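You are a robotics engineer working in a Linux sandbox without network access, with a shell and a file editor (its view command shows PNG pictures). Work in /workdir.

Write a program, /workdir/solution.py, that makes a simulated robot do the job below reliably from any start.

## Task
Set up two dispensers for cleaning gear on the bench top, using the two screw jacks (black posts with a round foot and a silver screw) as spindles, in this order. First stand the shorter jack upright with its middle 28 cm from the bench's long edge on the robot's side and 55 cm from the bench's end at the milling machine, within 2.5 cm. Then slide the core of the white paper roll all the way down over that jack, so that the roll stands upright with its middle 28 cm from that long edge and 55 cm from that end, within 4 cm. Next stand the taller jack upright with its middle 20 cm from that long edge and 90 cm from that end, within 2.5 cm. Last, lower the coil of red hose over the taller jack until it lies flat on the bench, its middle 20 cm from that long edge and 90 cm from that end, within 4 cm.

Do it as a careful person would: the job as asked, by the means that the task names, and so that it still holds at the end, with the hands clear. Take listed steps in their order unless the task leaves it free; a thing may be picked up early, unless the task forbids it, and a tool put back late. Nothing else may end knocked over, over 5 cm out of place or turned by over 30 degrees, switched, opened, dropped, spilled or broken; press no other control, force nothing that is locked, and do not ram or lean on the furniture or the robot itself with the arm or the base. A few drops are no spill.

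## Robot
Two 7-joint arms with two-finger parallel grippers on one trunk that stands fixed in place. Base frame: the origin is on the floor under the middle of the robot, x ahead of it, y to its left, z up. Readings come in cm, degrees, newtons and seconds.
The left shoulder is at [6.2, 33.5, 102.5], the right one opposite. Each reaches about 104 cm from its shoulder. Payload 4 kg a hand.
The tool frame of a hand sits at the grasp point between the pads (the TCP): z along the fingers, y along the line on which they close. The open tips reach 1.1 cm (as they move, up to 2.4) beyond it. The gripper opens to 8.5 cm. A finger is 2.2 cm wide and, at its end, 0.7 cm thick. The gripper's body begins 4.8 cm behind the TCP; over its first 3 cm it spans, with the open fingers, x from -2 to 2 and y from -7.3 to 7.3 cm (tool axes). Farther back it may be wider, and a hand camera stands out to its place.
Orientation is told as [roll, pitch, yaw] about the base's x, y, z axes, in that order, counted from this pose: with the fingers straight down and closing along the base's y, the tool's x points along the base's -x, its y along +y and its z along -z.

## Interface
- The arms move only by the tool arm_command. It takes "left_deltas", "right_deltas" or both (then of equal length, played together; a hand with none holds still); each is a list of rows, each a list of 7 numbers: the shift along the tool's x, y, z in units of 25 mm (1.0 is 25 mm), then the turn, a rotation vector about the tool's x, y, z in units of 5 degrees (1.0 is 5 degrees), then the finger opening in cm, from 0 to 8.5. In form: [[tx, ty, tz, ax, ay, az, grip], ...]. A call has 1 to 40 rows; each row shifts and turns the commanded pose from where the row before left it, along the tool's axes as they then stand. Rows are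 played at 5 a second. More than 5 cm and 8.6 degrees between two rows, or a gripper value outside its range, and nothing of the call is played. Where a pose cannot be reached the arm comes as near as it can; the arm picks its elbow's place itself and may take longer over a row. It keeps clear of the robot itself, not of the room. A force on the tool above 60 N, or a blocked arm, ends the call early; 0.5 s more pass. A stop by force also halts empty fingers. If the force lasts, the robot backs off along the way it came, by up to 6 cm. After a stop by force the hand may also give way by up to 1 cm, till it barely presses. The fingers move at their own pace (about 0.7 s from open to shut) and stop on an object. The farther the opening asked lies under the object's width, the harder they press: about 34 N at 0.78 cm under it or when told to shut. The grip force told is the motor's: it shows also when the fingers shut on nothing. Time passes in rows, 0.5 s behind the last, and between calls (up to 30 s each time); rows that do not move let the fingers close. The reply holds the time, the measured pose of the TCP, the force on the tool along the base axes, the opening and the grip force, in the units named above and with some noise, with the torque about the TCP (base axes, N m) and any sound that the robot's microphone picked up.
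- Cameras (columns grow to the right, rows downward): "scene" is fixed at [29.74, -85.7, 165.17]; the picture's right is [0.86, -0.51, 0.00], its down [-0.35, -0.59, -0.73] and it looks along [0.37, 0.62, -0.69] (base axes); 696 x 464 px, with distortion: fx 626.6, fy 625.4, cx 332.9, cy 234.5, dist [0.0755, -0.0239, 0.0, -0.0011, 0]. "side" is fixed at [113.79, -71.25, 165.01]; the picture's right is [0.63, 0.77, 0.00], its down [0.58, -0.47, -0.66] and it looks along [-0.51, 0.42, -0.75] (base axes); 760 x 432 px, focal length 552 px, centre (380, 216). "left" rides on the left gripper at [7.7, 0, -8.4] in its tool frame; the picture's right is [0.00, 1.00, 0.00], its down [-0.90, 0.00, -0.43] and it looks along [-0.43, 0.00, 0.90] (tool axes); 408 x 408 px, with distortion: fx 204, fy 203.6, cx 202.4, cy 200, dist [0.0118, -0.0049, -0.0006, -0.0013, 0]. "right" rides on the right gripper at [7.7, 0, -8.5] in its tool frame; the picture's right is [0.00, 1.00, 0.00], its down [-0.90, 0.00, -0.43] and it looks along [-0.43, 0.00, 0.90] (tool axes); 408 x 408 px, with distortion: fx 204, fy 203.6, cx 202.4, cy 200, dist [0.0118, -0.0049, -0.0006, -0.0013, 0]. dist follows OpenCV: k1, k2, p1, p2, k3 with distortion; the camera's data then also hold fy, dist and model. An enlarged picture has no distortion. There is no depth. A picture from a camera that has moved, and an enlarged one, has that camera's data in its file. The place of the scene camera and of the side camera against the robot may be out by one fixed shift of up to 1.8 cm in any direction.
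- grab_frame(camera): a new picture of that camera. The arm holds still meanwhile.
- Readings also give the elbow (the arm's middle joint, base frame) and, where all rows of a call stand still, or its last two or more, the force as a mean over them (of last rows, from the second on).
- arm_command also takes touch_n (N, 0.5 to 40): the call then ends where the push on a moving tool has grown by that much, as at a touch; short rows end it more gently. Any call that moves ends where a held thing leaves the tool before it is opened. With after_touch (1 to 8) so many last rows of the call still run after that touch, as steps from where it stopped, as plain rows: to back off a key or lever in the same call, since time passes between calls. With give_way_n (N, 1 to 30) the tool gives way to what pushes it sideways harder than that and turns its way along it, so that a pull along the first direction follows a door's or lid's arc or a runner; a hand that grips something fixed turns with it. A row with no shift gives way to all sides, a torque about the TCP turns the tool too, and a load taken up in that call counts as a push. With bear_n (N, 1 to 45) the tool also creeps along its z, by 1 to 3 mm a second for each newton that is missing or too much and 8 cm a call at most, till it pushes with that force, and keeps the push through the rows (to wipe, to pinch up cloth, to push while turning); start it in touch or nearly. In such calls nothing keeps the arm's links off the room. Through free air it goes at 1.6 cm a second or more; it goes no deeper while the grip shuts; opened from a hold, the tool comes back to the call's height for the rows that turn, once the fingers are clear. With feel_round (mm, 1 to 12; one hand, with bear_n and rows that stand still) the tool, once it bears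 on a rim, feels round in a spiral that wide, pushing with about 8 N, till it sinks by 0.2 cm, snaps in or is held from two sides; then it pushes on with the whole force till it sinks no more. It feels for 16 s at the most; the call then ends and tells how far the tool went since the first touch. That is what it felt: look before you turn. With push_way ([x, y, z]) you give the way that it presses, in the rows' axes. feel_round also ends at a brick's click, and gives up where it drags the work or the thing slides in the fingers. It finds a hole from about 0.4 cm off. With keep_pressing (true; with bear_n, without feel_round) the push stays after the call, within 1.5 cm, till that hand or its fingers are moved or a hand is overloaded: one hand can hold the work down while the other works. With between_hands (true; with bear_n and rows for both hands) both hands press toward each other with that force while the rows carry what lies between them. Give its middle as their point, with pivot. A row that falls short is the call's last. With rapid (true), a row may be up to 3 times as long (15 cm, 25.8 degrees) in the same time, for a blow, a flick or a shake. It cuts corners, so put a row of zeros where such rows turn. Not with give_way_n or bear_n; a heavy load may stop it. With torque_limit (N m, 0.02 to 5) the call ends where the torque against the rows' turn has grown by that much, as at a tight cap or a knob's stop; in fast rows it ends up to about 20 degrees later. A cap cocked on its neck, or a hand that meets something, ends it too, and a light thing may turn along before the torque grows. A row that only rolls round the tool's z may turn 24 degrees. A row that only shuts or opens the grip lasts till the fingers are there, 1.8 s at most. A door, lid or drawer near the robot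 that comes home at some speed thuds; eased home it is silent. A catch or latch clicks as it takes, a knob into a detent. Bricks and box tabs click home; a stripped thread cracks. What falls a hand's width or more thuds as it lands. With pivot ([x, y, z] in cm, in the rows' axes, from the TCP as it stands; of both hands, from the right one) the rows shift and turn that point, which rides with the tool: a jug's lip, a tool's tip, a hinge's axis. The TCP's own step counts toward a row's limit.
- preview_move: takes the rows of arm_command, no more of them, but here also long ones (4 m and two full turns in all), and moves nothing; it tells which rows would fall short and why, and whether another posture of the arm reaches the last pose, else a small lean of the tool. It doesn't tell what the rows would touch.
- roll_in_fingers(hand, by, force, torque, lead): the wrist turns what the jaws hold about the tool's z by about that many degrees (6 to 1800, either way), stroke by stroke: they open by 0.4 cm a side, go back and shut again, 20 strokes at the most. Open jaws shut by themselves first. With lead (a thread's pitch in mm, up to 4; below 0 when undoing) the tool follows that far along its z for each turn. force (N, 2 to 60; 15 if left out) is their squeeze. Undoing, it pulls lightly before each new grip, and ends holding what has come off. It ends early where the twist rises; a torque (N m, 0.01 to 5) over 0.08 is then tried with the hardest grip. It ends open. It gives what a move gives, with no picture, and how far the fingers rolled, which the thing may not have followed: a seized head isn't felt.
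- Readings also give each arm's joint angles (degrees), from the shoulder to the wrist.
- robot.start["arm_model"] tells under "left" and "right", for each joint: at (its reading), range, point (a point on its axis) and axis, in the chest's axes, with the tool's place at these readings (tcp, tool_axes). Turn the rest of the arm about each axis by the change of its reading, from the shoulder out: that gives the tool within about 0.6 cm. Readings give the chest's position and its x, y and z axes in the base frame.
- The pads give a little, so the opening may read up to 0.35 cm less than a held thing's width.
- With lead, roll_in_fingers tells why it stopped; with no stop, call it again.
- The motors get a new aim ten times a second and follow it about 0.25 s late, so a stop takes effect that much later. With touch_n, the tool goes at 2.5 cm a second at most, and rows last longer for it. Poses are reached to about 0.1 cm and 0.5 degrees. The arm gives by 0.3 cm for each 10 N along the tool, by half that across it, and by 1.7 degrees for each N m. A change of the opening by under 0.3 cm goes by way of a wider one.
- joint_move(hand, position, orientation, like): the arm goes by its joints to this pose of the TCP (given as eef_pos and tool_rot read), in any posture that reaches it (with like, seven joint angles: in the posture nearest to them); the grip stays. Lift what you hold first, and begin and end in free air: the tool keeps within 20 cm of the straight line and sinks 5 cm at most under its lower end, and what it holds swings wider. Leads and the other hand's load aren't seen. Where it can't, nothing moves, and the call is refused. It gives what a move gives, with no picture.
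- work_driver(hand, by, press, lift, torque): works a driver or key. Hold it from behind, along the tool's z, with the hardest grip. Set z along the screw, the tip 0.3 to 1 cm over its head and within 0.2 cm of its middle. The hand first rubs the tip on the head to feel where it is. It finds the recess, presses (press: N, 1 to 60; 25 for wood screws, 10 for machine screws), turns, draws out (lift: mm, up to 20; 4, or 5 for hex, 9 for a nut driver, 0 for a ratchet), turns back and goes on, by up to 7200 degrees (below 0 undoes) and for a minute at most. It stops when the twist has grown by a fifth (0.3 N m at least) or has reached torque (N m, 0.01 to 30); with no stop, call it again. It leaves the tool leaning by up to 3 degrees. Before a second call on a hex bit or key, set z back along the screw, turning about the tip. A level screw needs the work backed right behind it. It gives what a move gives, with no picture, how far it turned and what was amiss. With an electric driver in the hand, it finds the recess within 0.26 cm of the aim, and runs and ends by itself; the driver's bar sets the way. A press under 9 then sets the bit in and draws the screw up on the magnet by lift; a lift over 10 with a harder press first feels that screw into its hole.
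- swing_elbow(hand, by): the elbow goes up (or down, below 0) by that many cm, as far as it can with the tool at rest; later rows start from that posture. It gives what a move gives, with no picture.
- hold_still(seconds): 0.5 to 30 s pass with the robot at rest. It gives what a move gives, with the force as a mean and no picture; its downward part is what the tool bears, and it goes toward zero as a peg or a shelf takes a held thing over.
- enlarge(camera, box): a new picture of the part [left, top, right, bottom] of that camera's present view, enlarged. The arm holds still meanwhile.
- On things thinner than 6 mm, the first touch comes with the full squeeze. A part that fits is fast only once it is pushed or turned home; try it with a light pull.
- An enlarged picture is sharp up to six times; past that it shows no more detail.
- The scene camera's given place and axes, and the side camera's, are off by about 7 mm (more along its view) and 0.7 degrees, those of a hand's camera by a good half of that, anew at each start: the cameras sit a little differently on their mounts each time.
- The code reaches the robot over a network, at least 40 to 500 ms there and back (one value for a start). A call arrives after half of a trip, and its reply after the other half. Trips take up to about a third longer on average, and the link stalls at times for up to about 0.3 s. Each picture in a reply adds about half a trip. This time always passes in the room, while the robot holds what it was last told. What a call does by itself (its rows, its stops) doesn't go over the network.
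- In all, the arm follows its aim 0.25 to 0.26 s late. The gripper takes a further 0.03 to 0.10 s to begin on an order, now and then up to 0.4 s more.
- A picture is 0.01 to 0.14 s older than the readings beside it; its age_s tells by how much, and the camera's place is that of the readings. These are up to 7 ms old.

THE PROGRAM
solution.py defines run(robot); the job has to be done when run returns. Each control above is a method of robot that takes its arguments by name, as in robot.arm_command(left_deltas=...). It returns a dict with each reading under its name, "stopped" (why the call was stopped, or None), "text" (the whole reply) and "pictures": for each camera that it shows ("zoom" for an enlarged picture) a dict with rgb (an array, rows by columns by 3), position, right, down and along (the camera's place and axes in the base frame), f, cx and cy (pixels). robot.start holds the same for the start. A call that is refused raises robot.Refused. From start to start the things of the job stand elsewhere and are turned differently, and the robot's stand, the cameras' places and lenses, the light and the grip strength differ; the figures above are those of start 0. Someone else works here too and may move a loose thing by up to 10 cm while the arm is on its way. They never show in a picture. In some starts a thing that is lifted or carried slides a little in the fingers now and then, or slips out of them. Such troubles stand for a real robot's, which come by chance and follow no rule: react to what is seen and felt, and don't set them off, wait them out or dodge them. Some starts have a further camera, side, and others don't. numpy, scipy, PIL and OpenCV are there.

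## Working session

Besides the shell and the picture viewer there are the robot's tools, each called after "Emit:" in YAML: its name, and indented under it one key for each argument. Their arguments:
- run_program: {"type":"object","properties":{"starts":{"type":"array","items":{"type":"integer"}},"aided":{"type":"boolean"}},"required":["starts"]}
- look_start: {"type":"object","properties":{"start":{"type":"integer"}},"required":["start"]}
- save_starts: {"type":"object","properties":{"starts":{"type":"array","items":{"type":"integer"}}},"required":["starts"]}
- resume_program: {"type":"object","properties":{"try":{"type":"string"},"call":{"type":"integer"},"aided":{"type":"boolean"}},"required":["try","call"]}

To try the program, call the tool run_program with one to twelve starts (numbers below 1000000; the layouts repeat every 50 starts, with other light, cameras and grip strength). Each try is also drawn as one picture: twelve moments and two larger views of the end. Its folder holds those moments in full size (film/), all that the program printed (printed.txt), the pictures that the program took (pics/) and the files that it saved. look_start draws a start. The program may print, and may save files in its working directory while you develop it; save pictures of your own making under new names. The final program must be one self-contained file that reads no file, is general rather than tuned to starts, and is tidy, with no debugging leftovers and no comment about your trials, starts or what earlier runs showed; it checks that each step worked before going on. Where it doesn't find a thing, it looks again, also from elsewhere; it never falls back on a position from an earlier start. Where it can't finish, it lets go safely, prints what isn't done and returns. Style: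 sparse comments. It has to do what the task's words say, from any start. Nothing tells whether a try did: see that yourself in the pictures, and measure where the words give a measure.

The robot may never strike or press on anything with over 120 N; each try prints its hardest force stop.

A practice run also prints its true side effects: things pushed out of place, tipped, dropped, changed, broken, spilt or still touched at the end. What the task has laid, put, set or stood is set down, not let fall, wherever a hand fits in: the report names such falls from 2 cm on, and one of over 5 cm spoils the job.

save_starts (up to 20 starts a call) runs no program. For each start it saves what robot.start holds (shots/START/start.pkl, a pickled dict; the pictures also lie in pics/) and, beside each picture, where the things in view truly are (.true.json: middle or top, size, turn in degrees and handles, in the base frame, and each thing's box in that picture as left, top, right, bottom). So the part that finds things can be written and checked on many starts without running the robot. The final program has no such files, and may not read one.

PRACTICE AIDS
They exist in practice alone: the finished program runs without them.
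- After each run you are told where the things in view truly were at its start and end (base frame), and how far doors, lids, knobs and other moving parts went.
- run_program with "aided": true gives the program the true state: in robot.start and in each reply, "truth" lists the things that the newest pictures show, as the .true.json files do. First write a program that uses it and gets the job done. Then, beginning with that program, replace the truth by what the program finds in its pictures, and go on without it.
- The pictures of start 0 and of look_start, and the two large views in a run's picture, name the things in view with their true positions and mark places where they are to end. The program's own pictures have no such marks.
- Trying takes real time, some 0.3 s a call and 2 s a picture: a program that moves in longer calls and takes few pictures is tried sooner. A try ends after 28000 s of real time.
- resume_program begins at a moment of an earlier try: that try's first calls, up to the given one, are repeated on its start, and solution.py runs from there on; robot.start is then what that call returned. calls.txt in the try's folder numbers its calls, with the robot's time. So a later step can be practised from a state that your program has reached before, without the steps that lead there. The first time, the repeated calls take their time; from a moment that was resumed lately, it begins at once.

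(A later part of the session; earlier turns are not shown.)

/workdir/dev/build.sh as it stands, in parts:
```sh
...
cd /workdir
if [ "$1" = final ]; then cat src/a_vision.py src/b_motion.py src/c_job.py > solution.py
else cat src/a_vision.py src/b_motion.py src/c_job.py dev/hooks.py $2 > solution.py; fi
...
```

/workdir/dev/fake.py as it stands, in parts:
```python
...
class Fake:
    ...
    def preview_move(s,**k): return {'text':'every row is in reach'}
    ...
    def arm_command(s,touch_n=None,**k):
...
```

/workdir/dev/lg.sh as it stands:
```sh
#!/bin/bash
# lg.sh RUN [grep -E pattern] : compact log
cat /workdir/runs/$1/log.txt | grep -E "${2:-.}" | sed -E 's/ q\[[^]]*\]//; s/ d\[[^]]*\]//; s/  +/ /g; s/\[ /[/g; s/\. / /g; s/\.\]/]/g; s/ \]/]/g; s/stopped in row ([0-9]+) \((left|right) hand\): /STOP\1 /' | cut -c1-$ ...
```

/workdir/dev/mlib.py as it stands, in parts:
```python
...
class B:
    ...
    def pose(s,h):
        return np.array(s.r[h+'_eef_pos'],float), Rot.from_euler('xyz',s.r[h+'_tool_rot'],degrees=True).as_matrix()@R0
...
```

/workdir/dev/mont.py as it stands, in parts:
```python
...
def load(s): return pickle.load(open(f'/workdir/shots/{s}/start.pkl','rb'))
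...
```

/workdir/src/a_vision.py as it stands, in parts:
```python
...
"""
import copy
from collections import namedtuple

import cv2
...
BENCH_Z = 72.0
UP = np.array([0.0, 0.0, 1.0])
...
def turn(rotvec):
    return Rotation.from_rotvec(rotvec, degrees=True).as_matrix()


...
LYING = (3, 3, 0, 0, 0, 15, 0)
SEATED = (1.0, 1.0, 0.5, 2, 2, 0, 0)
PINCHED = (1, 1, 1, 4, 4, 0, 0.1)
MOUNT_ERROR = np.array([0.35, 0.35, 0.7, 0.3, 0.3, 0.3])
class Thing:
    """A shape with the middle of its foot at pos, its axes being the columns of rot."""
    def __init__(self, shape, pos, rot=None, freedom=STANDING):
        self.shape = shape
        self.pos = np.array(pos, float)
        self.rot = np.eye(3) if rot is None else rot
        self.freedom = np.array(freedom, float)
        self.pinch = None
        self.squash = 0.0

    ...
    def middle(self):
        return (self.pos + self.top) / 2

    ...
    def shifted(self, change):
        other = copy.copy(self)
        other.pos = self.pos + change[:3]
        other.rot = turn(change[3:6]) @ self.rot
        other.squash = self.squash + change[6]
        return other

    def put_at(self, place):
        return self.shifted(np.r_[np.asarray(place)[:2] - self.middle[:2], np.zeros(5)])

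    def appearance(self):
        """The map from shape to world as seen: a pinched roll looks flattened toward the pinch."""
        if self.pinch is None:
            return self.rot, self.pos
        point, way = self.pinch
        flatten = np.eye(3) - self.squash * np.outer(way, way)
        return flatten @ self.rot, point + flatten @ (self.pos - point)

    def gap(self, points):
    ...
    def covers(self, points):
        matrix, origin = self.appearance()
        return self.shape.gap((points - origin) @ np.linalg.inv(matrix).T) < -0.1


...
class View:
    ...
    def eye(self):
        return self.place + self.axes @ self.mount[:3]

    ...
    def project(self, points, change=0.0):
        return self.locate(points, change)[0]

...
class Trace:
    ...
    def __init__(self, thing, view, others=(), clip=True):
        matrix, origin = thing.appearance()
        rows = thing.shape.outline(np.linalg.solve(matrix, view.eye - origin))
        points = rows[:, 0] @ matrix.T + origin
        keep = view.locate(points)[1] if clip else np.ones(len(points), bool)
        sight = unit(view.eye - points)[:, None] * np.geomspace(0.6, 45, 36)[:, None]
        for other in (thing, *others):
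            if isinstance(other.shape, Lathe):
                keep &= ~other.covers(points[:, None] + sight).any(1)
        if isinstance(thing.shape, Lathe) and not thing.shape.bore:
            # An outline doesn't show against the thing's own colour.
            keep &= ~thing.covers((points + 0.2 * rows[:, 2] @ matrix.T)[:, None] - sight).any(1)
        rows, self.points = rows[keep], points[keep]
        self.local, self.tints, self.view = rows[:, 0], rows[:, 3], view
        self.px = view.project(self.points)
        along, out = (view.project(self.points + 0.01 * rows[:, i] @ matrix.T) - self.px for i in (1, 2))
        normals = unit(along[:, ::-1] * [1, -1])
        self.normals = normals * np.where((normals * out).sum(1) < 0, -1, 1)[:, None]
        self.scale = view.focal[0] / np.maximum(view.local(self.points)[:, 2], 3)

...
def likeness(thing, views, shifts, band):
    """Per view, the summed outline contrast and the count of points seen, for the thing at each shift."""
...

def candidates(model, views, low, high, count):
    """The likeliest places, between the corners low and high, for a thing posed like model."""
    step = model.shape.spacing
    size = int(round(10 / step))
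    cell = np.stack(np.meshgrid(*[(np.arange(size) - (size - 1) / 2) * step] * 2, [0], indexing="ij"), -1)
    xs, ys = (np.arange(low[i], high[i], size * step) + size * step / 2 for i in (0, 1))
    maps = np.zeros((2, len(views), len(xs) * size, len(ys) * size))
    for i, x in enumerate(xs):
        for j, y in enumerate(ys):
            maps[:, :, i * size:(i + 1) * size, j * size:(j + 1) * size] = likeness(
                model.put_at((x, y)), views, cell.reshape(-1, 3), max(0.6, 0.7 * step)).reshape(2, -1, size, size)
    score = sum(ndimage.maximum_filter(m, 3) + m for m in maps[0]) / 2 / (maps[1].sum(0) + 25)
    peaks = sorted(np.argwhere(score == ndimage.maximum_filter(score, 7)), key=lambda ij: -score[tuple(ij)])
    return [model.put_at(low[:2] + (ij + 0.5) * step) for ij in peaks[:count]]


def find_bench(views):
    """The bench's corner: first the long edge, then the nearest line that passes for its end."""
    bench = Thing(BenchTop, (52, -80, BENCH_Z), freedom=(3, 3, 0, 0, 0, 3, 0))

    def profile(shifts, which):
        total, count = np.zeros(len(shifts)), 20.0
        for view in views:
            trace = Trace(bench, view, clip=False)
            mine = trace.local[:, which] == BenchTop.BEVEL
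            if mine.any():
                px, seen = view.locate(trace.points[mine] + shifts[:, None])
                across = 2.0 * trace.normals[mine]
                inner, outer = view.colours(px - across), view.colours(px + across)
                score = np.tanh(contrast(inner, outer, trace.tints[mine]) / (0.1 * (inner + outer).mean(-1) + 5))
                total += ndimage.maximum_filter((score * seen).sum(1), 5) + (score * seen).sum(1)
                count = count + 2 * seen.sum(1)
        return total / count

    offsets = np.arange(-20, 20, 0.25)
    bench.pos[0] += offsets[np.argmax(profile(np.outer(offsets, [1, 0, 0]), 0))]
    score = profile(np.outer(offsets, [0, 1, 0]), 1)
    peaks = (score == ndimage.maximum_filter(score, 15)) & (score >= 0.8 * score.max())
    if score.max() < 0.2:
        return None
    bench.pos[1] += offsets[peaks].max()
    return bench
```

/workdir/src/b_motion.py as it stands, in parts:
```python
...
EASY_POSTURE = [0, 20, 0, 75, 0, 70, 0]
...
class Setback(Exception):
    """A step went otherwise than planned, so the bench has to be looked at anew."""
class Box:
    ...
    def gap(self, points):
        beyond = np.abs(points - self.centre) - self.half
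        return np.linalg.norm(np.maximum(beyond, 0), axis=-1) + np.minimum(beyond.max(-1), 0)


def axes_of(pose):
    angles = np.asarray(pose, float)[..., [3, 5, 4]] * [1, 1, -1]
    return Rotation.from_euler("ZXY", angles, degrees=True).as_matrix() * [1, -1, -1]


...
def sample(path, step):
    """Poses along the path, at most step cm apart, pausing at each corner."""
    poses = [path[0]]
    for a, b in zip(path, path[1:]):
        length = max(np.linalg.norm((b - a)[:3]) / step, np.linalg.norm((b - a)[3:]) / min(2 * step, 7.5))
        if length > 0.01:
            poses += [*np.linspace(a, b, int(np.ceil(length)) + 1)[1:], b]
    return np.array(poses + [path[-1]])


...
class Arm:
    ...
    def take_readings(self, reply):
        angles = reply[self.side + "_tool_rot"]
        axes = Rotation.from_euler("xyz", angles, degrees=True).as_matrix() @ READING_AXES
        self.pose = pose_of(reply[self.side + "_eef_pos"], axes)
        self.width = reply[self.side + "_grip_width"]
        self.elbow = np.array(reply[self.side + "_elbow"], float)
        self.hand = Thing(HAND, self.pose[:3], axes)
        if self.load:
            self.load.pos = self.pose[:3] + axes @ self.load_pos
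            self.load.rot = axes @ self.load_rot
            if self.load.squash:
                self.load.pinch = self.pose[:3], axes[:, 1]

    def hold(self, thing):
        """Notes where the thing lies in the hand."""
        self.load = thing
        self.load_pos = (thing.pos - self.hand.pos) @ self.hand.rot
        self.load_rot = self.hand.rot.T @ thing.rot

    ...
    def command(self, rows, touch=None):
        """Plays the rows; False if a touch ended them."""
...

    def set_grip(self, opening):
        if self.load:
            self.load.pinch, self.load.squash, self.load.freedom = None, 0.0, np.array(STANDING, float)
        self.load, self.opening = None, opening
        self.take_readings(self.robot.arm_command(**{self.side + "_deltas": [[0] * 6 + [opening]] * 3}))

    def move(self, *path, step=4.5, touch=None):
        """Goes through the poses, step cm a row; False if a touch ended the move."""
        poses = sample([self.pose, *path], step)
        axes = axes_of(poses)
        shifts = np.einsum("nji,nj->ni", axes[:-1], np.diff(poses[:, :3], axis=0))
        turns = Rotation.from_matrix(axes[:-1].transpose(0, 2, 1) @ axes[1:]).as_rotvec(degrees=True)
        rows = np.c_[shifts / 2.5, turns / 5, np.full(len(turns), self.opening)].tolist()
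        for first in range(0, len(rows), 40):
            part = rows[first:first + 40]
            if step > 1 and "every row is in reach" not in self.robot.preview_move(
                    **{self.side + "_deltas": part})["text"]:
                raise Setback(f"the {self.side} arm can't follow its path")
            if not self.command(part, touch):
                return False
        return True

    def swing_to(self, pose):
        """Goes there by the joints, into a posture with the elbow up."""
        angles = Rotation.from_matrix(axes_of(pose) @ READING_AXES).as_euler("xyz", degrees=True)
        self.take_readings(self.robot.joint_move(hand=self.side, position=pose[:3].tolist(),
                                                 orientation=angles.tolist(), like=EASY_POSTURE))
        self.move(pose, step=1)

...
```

```bash
cd /workdir && grep -E 'arm l|joi l|preview|plan' runs/012_start7/log.txt | sed -E 's/ w[0-9.]+ F\[[^]]*\]//; s/ d\[.*//; s/  +/ /g' | cut -c1-170 | head -24; for r in 012_start5 012_start11 012_start0 012_start7; do echo $r; dev/lg.sh $r 'sq0\.[12]|touch(1.5|2.5|3) ?(stop|$)|TRUE (paper|short)' 130 | head -22; done
```

```text
 #4 t4 arm l3 [ 42.5 17.7 112. 180. -0. 0. ] q[-16 18 -54 79 14 90 143]
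 #7 t22 joi l0 [ 55. 24. 115. -0.3 20.1 0. ] q[ 11 11 -3 78 5 71 -14]
 #8 t24 arm l3 [ 55. 24. 114.9 0.2 20.1 0. ] q[ 11 11 -3 79 6 71 -15]
 #14 t30 arm l9 [ 66.1 14. 109.9 -42. 49.9 -0.3] q[-24 24 -41 93 -23 27 51]
 #17 t33 arm l10 [ 43.9 39.8 114.9 0.2 15.1 0.3] q[-30 -1 -16 90 -3 76 13]
< plan 0.2s short jack [ 82.97 -27.77 72. ] right tilt 30 pick [ 65.45 -13.51 83.6 18.65 30. 0. ] end 4
 #47 t93 arm l7 [ 54.9 23.9 115.2 0.1 20. -0.3] q[ -8 13 -27 78 12 72 -20]
< plan 0.3s paper roll [ 83.08 -27.66 74.2 ] None
< plan 0.3s paper roll [ 83.08 -27.66 74.2 ] None
< plan 0.2s paper roll [ 83.08 -27.66 74.2 ] None
< plan 0.5s paper roll [84.98 -6.77 72. ] right tilt 50 pick [ 96.83 -28.1 95.75 5.59 50. 0. ] end 19
< plan 0.2s paper roll [ 83.08 -27.66 74.2 ] right tilt 34 pick [ 85.5 -10.23 95.65 18.75 34. 0. ] end 4
 #51 t98 arm l7 [ 44. 40.1 114.9 -0.2 15.2 0.4] q[-29 -1 -15 90 -4 76 14]
 #72 t133 arm l7 [ 55.1 24.1 115.2 0.1 19.7 0. ] q[ -7 13 -26 77 12 73 -20]
< plan 0.2s paper roll [ 83.02 -27.72 74.2 ] right tilt 34 pick [ 85.5 -12.64 95.65 17.15 34. 0. ] end 4
 #76 t136 arm l7 [ 44. 39.9 114.7 -0.1 15.5 0.2] q[-28 -1 -14 91 -4 75 14]
 #90 t160 arm l17 [ 66.6 -18.3 99.2 -30. 64.1 -0.2] q[ 35 44 -18 88 128 28 -128]
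 #93 t164 arm l9 [ 79.7 -9. 99. -79.8 63.8 -0.3] q[ 3 74 -48 29 164 -58 -103]
 #105 t196 arm l15 [ 54.8 23.9 115. -0. 20.2 -0.3] q[ 62 17 68 80 162 -73 -175]
< plan 0.3s tall jack [74.98 7.23 72. ] left tilt 25 pick [ 60.54 4.43 92.6 -28.14 25. -0. ] end -21
 #111 t202 arm l7 [ 49.9 10.2 105.8 -27.8 33.6 0.4] q[ 98 16 89 111 142 -40 -144]
 #114 t204 arm l4 [ 56.9 6.4 101.7 -28.4 25.1 -0.2] q[ 71 35 74 93 129 -59 -139]
 #116 t206 arm l3 [ 56.8 6.5 101.7 -28.4 25.1 -0.2] q[ 72 35 74 93 129 -58 -139]
 #117 t212 arm l23 [ 60.4 4.5 92.6 -28. 25.1 -0.2] q[ 64 45 64 93 118 -51 -133]
012_start5
 TRUE short (61.2, -18.4, 75.6) (5.6, 5.6, 7.2)
 TRUE paper (81.5, -15.0, 83.5) (11.2, 11.2, 23.0)
 TRUE short (77.6, -27.0, 75.6) (5.6, 5.6, 7.2)
 TRUE paper (77.8, -26.6, 99.7) (11.2, 11.2, 23.0)
 sup 0.94 v2 paper [78.12 -26.44 87.99] ax[-0.01 -0.01] sq0.16 err[0.19 0.02]
 #73 t135 arm r26 [77.4 -30.3 108.3 5.2 24.8 -0.5] w3.1 F[0.2 0.1 -0.9] touch1.5 STOP11 the force on the tool change 
 TRUE paper (77.3, -26.8, 99.1) (11.2, 11.2, 23.0)
 sup 0.93 v2 paper [77.57 -26.96 87.37] ax[-0 0.01] sq0.16 err[0.24 -0.05]
 #82 t155 arm r30 [77.7 -30.3 102.4 5.1 24.9 0] w3.1 F[-0.4 1 0.2] touch2.5 STOP22 the force on the tool change 
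 TRUE paper (77.8, -26.7, 99.1) (11.2, 11.2, 23.0)
 sup 0.76 v2 paper [78.47 -27.18 87.2] ax[-0.03 0.02] sq0.15 err[0.26 -0.25]
 #92 t183 arm r25 [77.6 -30.2 97.6 5.1 23.4 1.2] w3.09 F[0.4 1.3 -0.2] touch3 STOP18 the force on the tool change 
 TRUE paper (77.6, -26.4, 85.5) (11.2, 11.2, 23.0)
012_start11
 TRUE short (67.5, -43.2, 75.6) (5.6, 5.6, 7.2)
 TRUE paper (79.4, -5.2, 83.5) (11.2, 11.2, 23.0)
 TRUE short (73.2, -32.2, 75.6) (5.6, 5.6, 7.2)
 TRUE short (68.6, -29.7, 75.6) (5.6, 5.6, 7.2)
 TRUE short (74.3, -25.7, 75.6) (5.6, 5.6, 7.2)
 TRUE short (78.2, -22.9, 75.6) (5.6, 5.6, 7.2)
 TRUE paper (79.4, -22.4, 99.3) (11.2, 11.2, 23.0)
 sup 0.92 v2 paper [80.62 -21.96 87.63] ax[-0.09 -0.02] sq0.16 err[0.22 0.22]
 #138 t215 arm r29 [78.3 -26.7 102.9 8.6 22.8 -0.1] w3.24 F[-0.6 1.6 -1.1] touch2.5 STOP21 the force on the tool change 
 TRUE paper (78.3, -23.0, 99.2) (11.2, 11.2, 23.0)
 sup 0.92 v2 paper [78.52 -22.56 87.46] ax[-0 -0.01] sq0.17 err[0.19 0.23]
 #147 t236 arm r29 [78.4 -26.6 102.9 8.6 22.6 -0.6] w3.24 F[-0.4 0.8 0.2] touch2.5 STOP21 the force on the tool change 
 TRUE paper (78.2, -23.1, 99.2) (11.2, 11.2, 23.0)
 sup 0.91 v2 paper [78.36 -22.82 87.41] ax[0 -0] sq0.18 err[0.16 0.26]
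 #156 t257 arm r30 [78.3 -26.6 102.9 8.6 22.5 -1.2] w3.27 F[-0.7 1.4 -2.2] touch2.5 STOP22 the force on the tool change 
 sup 0.92 v2 paper [78.45 -22.83 87.38] ax[-0.01 -0] sq0.18 err[0.2 0.26]
 #164 t272 arm r27 [78.5 -26.6 106.7 8.6 21.9 -1.2] w3.27 F[-0.3 1.5 -0.9] touch1.5 STOP25 the force on the tool change 
 #168 t279 arm r23 [78.3 -26.6 98 8.5 21.9 -1.2] w3.23 F[-1.4 0.9 0.8] touch3 STOP5 the force on the tool changed 
 TRUE short (78.7, -23.1, 75.6) (5.6, 5.6, 7.2)
 TRUE paper (78.4, -22.5, 85.4) (11.2, 11.2, 23.0)
 #192 t313 arm r23 [79.2 -27.2 96.7 8.7 17.2 2.2] w3.31 F[0.2 0.5 1.3] touch3 STOP17 the force on the tool change 
 TRUE paper (79.0, -23.7, 85.4) (11.2, 11.2, 23.0)
012_start0
 TRUE short (84.2, -44.5, 75.6) (5.6, 5.6, 7.2)
 TRUE paper (71.7, -16.9, 83.5) (11.2, 11.2, 23.0)
 TRUE short (82.9, -32.8, 75.6) (5.6, 5.6, 7.2)
 TRUE paper (83.9, -33.1, 98.6) (11.2, 11.2, 23.0)
 sup 0.84 v2 paper [84.64 -32.6 86.93] ax[-0.05 0.01] sq0.21 err[0.13 0.48]
 #77 t145 arm r28 [82.1 -36.4 109.7 0.6 30.6 0.4] w2.91 F[0.3 0.6 -1] touch1.5 STOP12 the force on the tool change 
 TRUE paper (82.8, -33.3, 99.3) (11.2, 11.2, 23.0)
 sup 0.90 v2 paper [82.87 -32.73 87.52] ax[0 -0] sq0.21 err[0.08 0.51]
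 #85 t157 arm r27 [82.3 -36.2 110.1 0.6 30.6 0.1] w2.69 F[-3.8 0.3 8.4] touch1.5 STOP10 the force on the tool change 
 TRUE paper (82.6, -33.0, 98.4) (11.2, 11.2, 23.0)
 sup 0.92 v2 paper [82.65 -32.96 86.75] ax[0.01 0.02] sq0.21 err[0.16 0.28]
 #93 t169 arm r27 [82.5 -36.5 110 0.7 30.8 1.1] w2.69 F[0.9 -0.5 0.4] touch1.5 STOP13 the force on the tool change 
 TRUE paper (82.6, -33.0, 99.2) (11.2, 11.2, 23.0)
 sup 0.92 v2 paper [82.47 -32.44 87.54] ax[0.02 -0.01] sq0.21 err[0.12 0.4]
 #101 t182 arm r28 [82.3 -36.4 110 0.7 32.2 0.4] w2.69 F[-0.4 -0.5 -0.7] touch1.5 STOP13 the force on the tool change 
 #105 t189 arm r23 [82.5 -36.4 99.3 0.6 32.4 0.6] w2.69 F[0.5 1.5 -2.1] touch3 STOP4 the force on the tool changed 
 TRUE paper (82.2, -33.1, 85.4) (11.2, 11.2, 23.0)
 #145 t243 arm r16 [82.8 -37.4 98.8 0.3 24.3 0] w5.73 F[0.4 0.1 -0.6] touch2.5 STOP13 the force on the tool change 
 TRUE paper (82.6, -33.3, 85.4) (11.2, 11.2, 23.0)
 #162 t266 arm r17 [81.2 -36.1 98.8 0.4 24.1 -0.1] w5.73 F[1.3 -0.4 0.1] touch2.5 STOP12 the force on the tool change 
 #179 t289 arm r16 [81.6 -36 98.6 0.4 23.9 0] w5.73 F[0.5 -0.5 -0.6] touch2.5 STOP12 the force on the tool change 
 TRUE paper (82.6, -33.0, 85.5) (11.2, 11.2, 23.0)
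012_start7
 TRUE short (65.5, -13.7, 75.6) (5.6, 5.6, 7.2)
 TRUE paper (97.0, -24.7, 83.5) (11.2, 11.2, 23.0)
 TRUE short (83.0, -27.7, 75.6) (5.6, 5.6, 7.2)
 #66 t122 arm r22 [85.6 -10.3 97 18.7 50.9 0.4] w2.93 F[-11.8 -1.7 7.8] touch3 STOP12 the force on the tool change 
 TRUE paper (85.0, -9.3, 83.5) (11.2, 11.2, 23.0)
 TRUE paper (84.4, -27.9, 99.4) (11.2, 11.2, 23.0)
 sup 0.90 v2 paper [85.6 -27.26 87.91] ax[-0.11 -0.02] sq0.21 err[-0.05 0.46]
 #99 t185 arm r25 [82.6 -31.3 98.3 4.4 27.5 -0.2] w2.99 F[0 1.7 0.5] touch3 STOP18 the force on the tool change 
 TRUE short (83.1, -27.9, 75.6) (5.6, 5.6, 7.2)
 TRUE paper (83.1, -28.1, 85.5) (11.2, 11.2, 23.0)
```

```bash
cd /workdir && cp -r src src_v1 && python3 - <<'EOF'
import re
p='src/a_vision.py'; s=open(p).read()
def rep(a,b):
    global s
    assert s.count(a)==1,(s.count(a),a)
    s=s.replace(a,b)
rep("import copy\n","import copy\nimport itertools\n")
rep("""SEATED = (1.0, 1.0, 0.5, 2, 2, 0, 0)
""","""PROPPED = (3, 3, 1.5, 3, 3, 0, 0)
""")
rep('''    def put_at(self, place):
        return self.shifted(np.r_[np.asarray(place)[:2] - self.middle[:2], np.zeros(5)])

    def appearance(self):
        """The map from shape to world as seen: a pinched roll looks flattened toward the pinch."""
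        if self.pinch is None:
            return self.rot, self.pos
        point, way = self.pinch
        flatten = np.eye(3) - self.squash * np.outer(way, way)
        return flatten @ self.rot, point + flatten @ (self.pos - point)
''','''    def put_at(self, place):
        return self.shifted(np.r_[np.asarray(place)[:2] - self.middle[:2], np.zeros(5)])

    @property
    def matrix(self):
        """The axes as seen: a pinched roll is flattened along the pinch."""
        return (np.eye(3) - self.squash * np.outer(self.pinch, self.pinch)) @ self.rot
''')
rep("        self.pinch = None\n","        self.pinch = np.zeros(3)\n")
rep('''        matrix, origin = self.appearance()
        return self.shape.gap((points - origin) @ np.linalg.inv(matrix).T) < -0.1
''','''        return self.shape.gap((points - self.pos) @ np.linalg.inv(self.matrix).T) < -0.1


def standing(shape, place):
    return Thing(shape, (*place[:2], BENCH_Z))


def lying(shape, azimuth):
    """The shape on its side, resting on the rims of its two ends, its top toward the azimuth."""
    slope = np.degrees(np.arctan2(shape.radius - shape.rings[-1, 3], shape.height))
    return Thing(shape, (0, 0, BENCH_Z + shape.radius), turn(azimuth * UP) @ turn([0, 90 + slope, 0]), LYING)
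''')
rep('''        matrix, origin = thing.appearance()
        rows = thing''','''        matrix, origin = thing.matrix, thing.pos
        rows = thing''')
rep('''        matrix, origin = thing.appearance()
        px = self.view.project(self.local @ matrix.T + origin, change)''','''        px = self.view.project(self.local @ thing.matrix.T + thing.pos, change)''')
a=s.index("def candidates("); b=s.index("def find_bench")
s=s[:a]+'''def candidates(models, views, low, high, count):
    """The likeliest places, between the corners low and high, for a thing posed like one of the models."""
    step = models[0].shape.spacing
    size = int(round(10 / step))
    cell = np.stack(np.meshgrid(*[(np.arange(size) - (size - 1) / 2) * step] * 2, [0], indexing="ij"), -1)
    xs, ys = (np.arange(low[i], high[i], size * step) + size * step / 2 for i in (0, 1))
    scores = []
    for model in models:
        maps = np.block([[likeness(model.put_at((x, y)), views, cell.reshape(-1, 3), max(0.6, 0.7 * step))
                          .reshape(2, -1, size, size) for y in ys] for x in xs])
        scores.append(sum(ndimage.maximum_filter(m, 3) + m for m in maps[0]) / 2 / (maps[1].sum(0) + 25))
    scores = np.array(scores)
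    peaks = sorted(np.argwhere(scores == ndimage.maximum_filter(scores, (3, 7, 7))), key=lambda p: -scores[tuple(p)])
    return [models[peak[0]].put_at(low[:2] + (peak[1:] + 0.5) * step) for peak in peaks[:count]]


'''+s[b:]
open(p,'w').write(s)

p='src/b_motion.py'; s=open(p).read()
rep("np.linalg.norm((b - a)[3:]) / min(2 * step, 7.5))","np.linalg.norm((b - a)[3:]) / (1.65 * step))")
rep("""        self.elbow = np.array(reply[self.side + "_elbow"], float)
""","""        self.angles = np.array(reply[self.side + "_joint angles"], float)
        self.force = np.array(reply.get(self.side + "_mean force", reply[self.side + "_ft_force"]), float)
""")
rep("""            if self.load.squash:
                self.load.pinch = self.pose[:3], axes[:, 1]
""","""            self.load.pinch = axes[:, 1]

    @property
    def twisted(self):
        return np.abs(self.angles - EASY_POSTURE).max() > 60
""")
rep("""        self.load = thing
        self.load_pos""","""        self.load = thing
        thing.pinch = self.hand.rot[:, 1]
        self.load_pos""")
a=s.index("    def set_grip("); b=s.index("    def swing_to")
s=s[:a]+'''    def set_grip(self, opening):
        if self.load:
            vars(self.load).update(vars(standing(self.load.shape, self.load.pos)))
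        self.load, self.opening = None, opening
        self.take_readings(self.robot.arm_command(**{self.side + "_deltas": [[0] * 6 + [opening]] * 3}))

    def rows(self, path, step):
        poses = sample([self.pose, *path], step)
        axes = axes_of(poses)
        shifts = np.einsum("nji,nj->ni", axes[:-1], np.diff(poses[:, :3], axis=0))
        turns = Rotation.from_matrix(axes[:-1].transpose(0, 2, 1) @ axes[1:]).as_rotvec(degrees=True)
        return np.c_[shifts / 2.5, turns / 5, np.full(len(turns), self.opening)].tolist()

    def check_reach(self, *path):
        rows = [row for row in self.rows(path, 9) if np.abs(row[:6]).max() > 1e-6][:40]
        if rows and "every row is in reach" not in self.robot.preview_move(**{self.side + "_deltas": rows})["text"]:
            raise Setback(f"the {self.side} arm can't follow its path")

    def move(self, *path, step=4.5, touch=None):
        """Goes through the poses, step cm a row; False if a touch ended the move."""
        rows = self.rows(path, step)
        return all(self.command(rows[first:first + 40], touch) for first in range(0, len(rows), 40))

'''+s[b:]
open(p,'w').write(s)
EOF
sed -n '/^def grips/,/^def grip_poses/p' src/c_job.py | head -3; cat dev/truth.py | head -30; cat runs/012_start5/printed.txt | head; tail -5 runs/012_start5/calls.txt
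```

```text
def grips(name, threading):
    """Ways to hold an upright thing; offset leads from its foot to the TCP: ahead, to the left, up."""
    if name == HOSE:
import glob,json,numpy as np
def truth(s):
    s%=50; th={}
    for f in glob.glob(f'/workdir/shots/{s}/pics/*.true.json'):
        for t in json.load(open(f))['things']:
            n=t['name']
            if n=='screw jack': n='tall' if t['size'][2]>10 else 'short'
            n={'paper towel roll':'roll','coiled hose':'hose','steel bench top':'bench'}.get(n,n)
            if n in('tall','short','roll','hose'): th[n]=np.array(t['centre'][:2])
            if n=='bench': th[n]=np.array(t['top'][:2])-[26.5,82.8]
    if s==36: th['bench']=np.array([50,-77.8])
    return th
Not done: the tall jack isn't in its place.
Not done: the hose coil isn't in its place.
311 529.1 s arm_command
312 529.5 s grab_frame
313 531.0 s preview_move
314 533.1 s arm_command
315 533.6 s grab_frame
```

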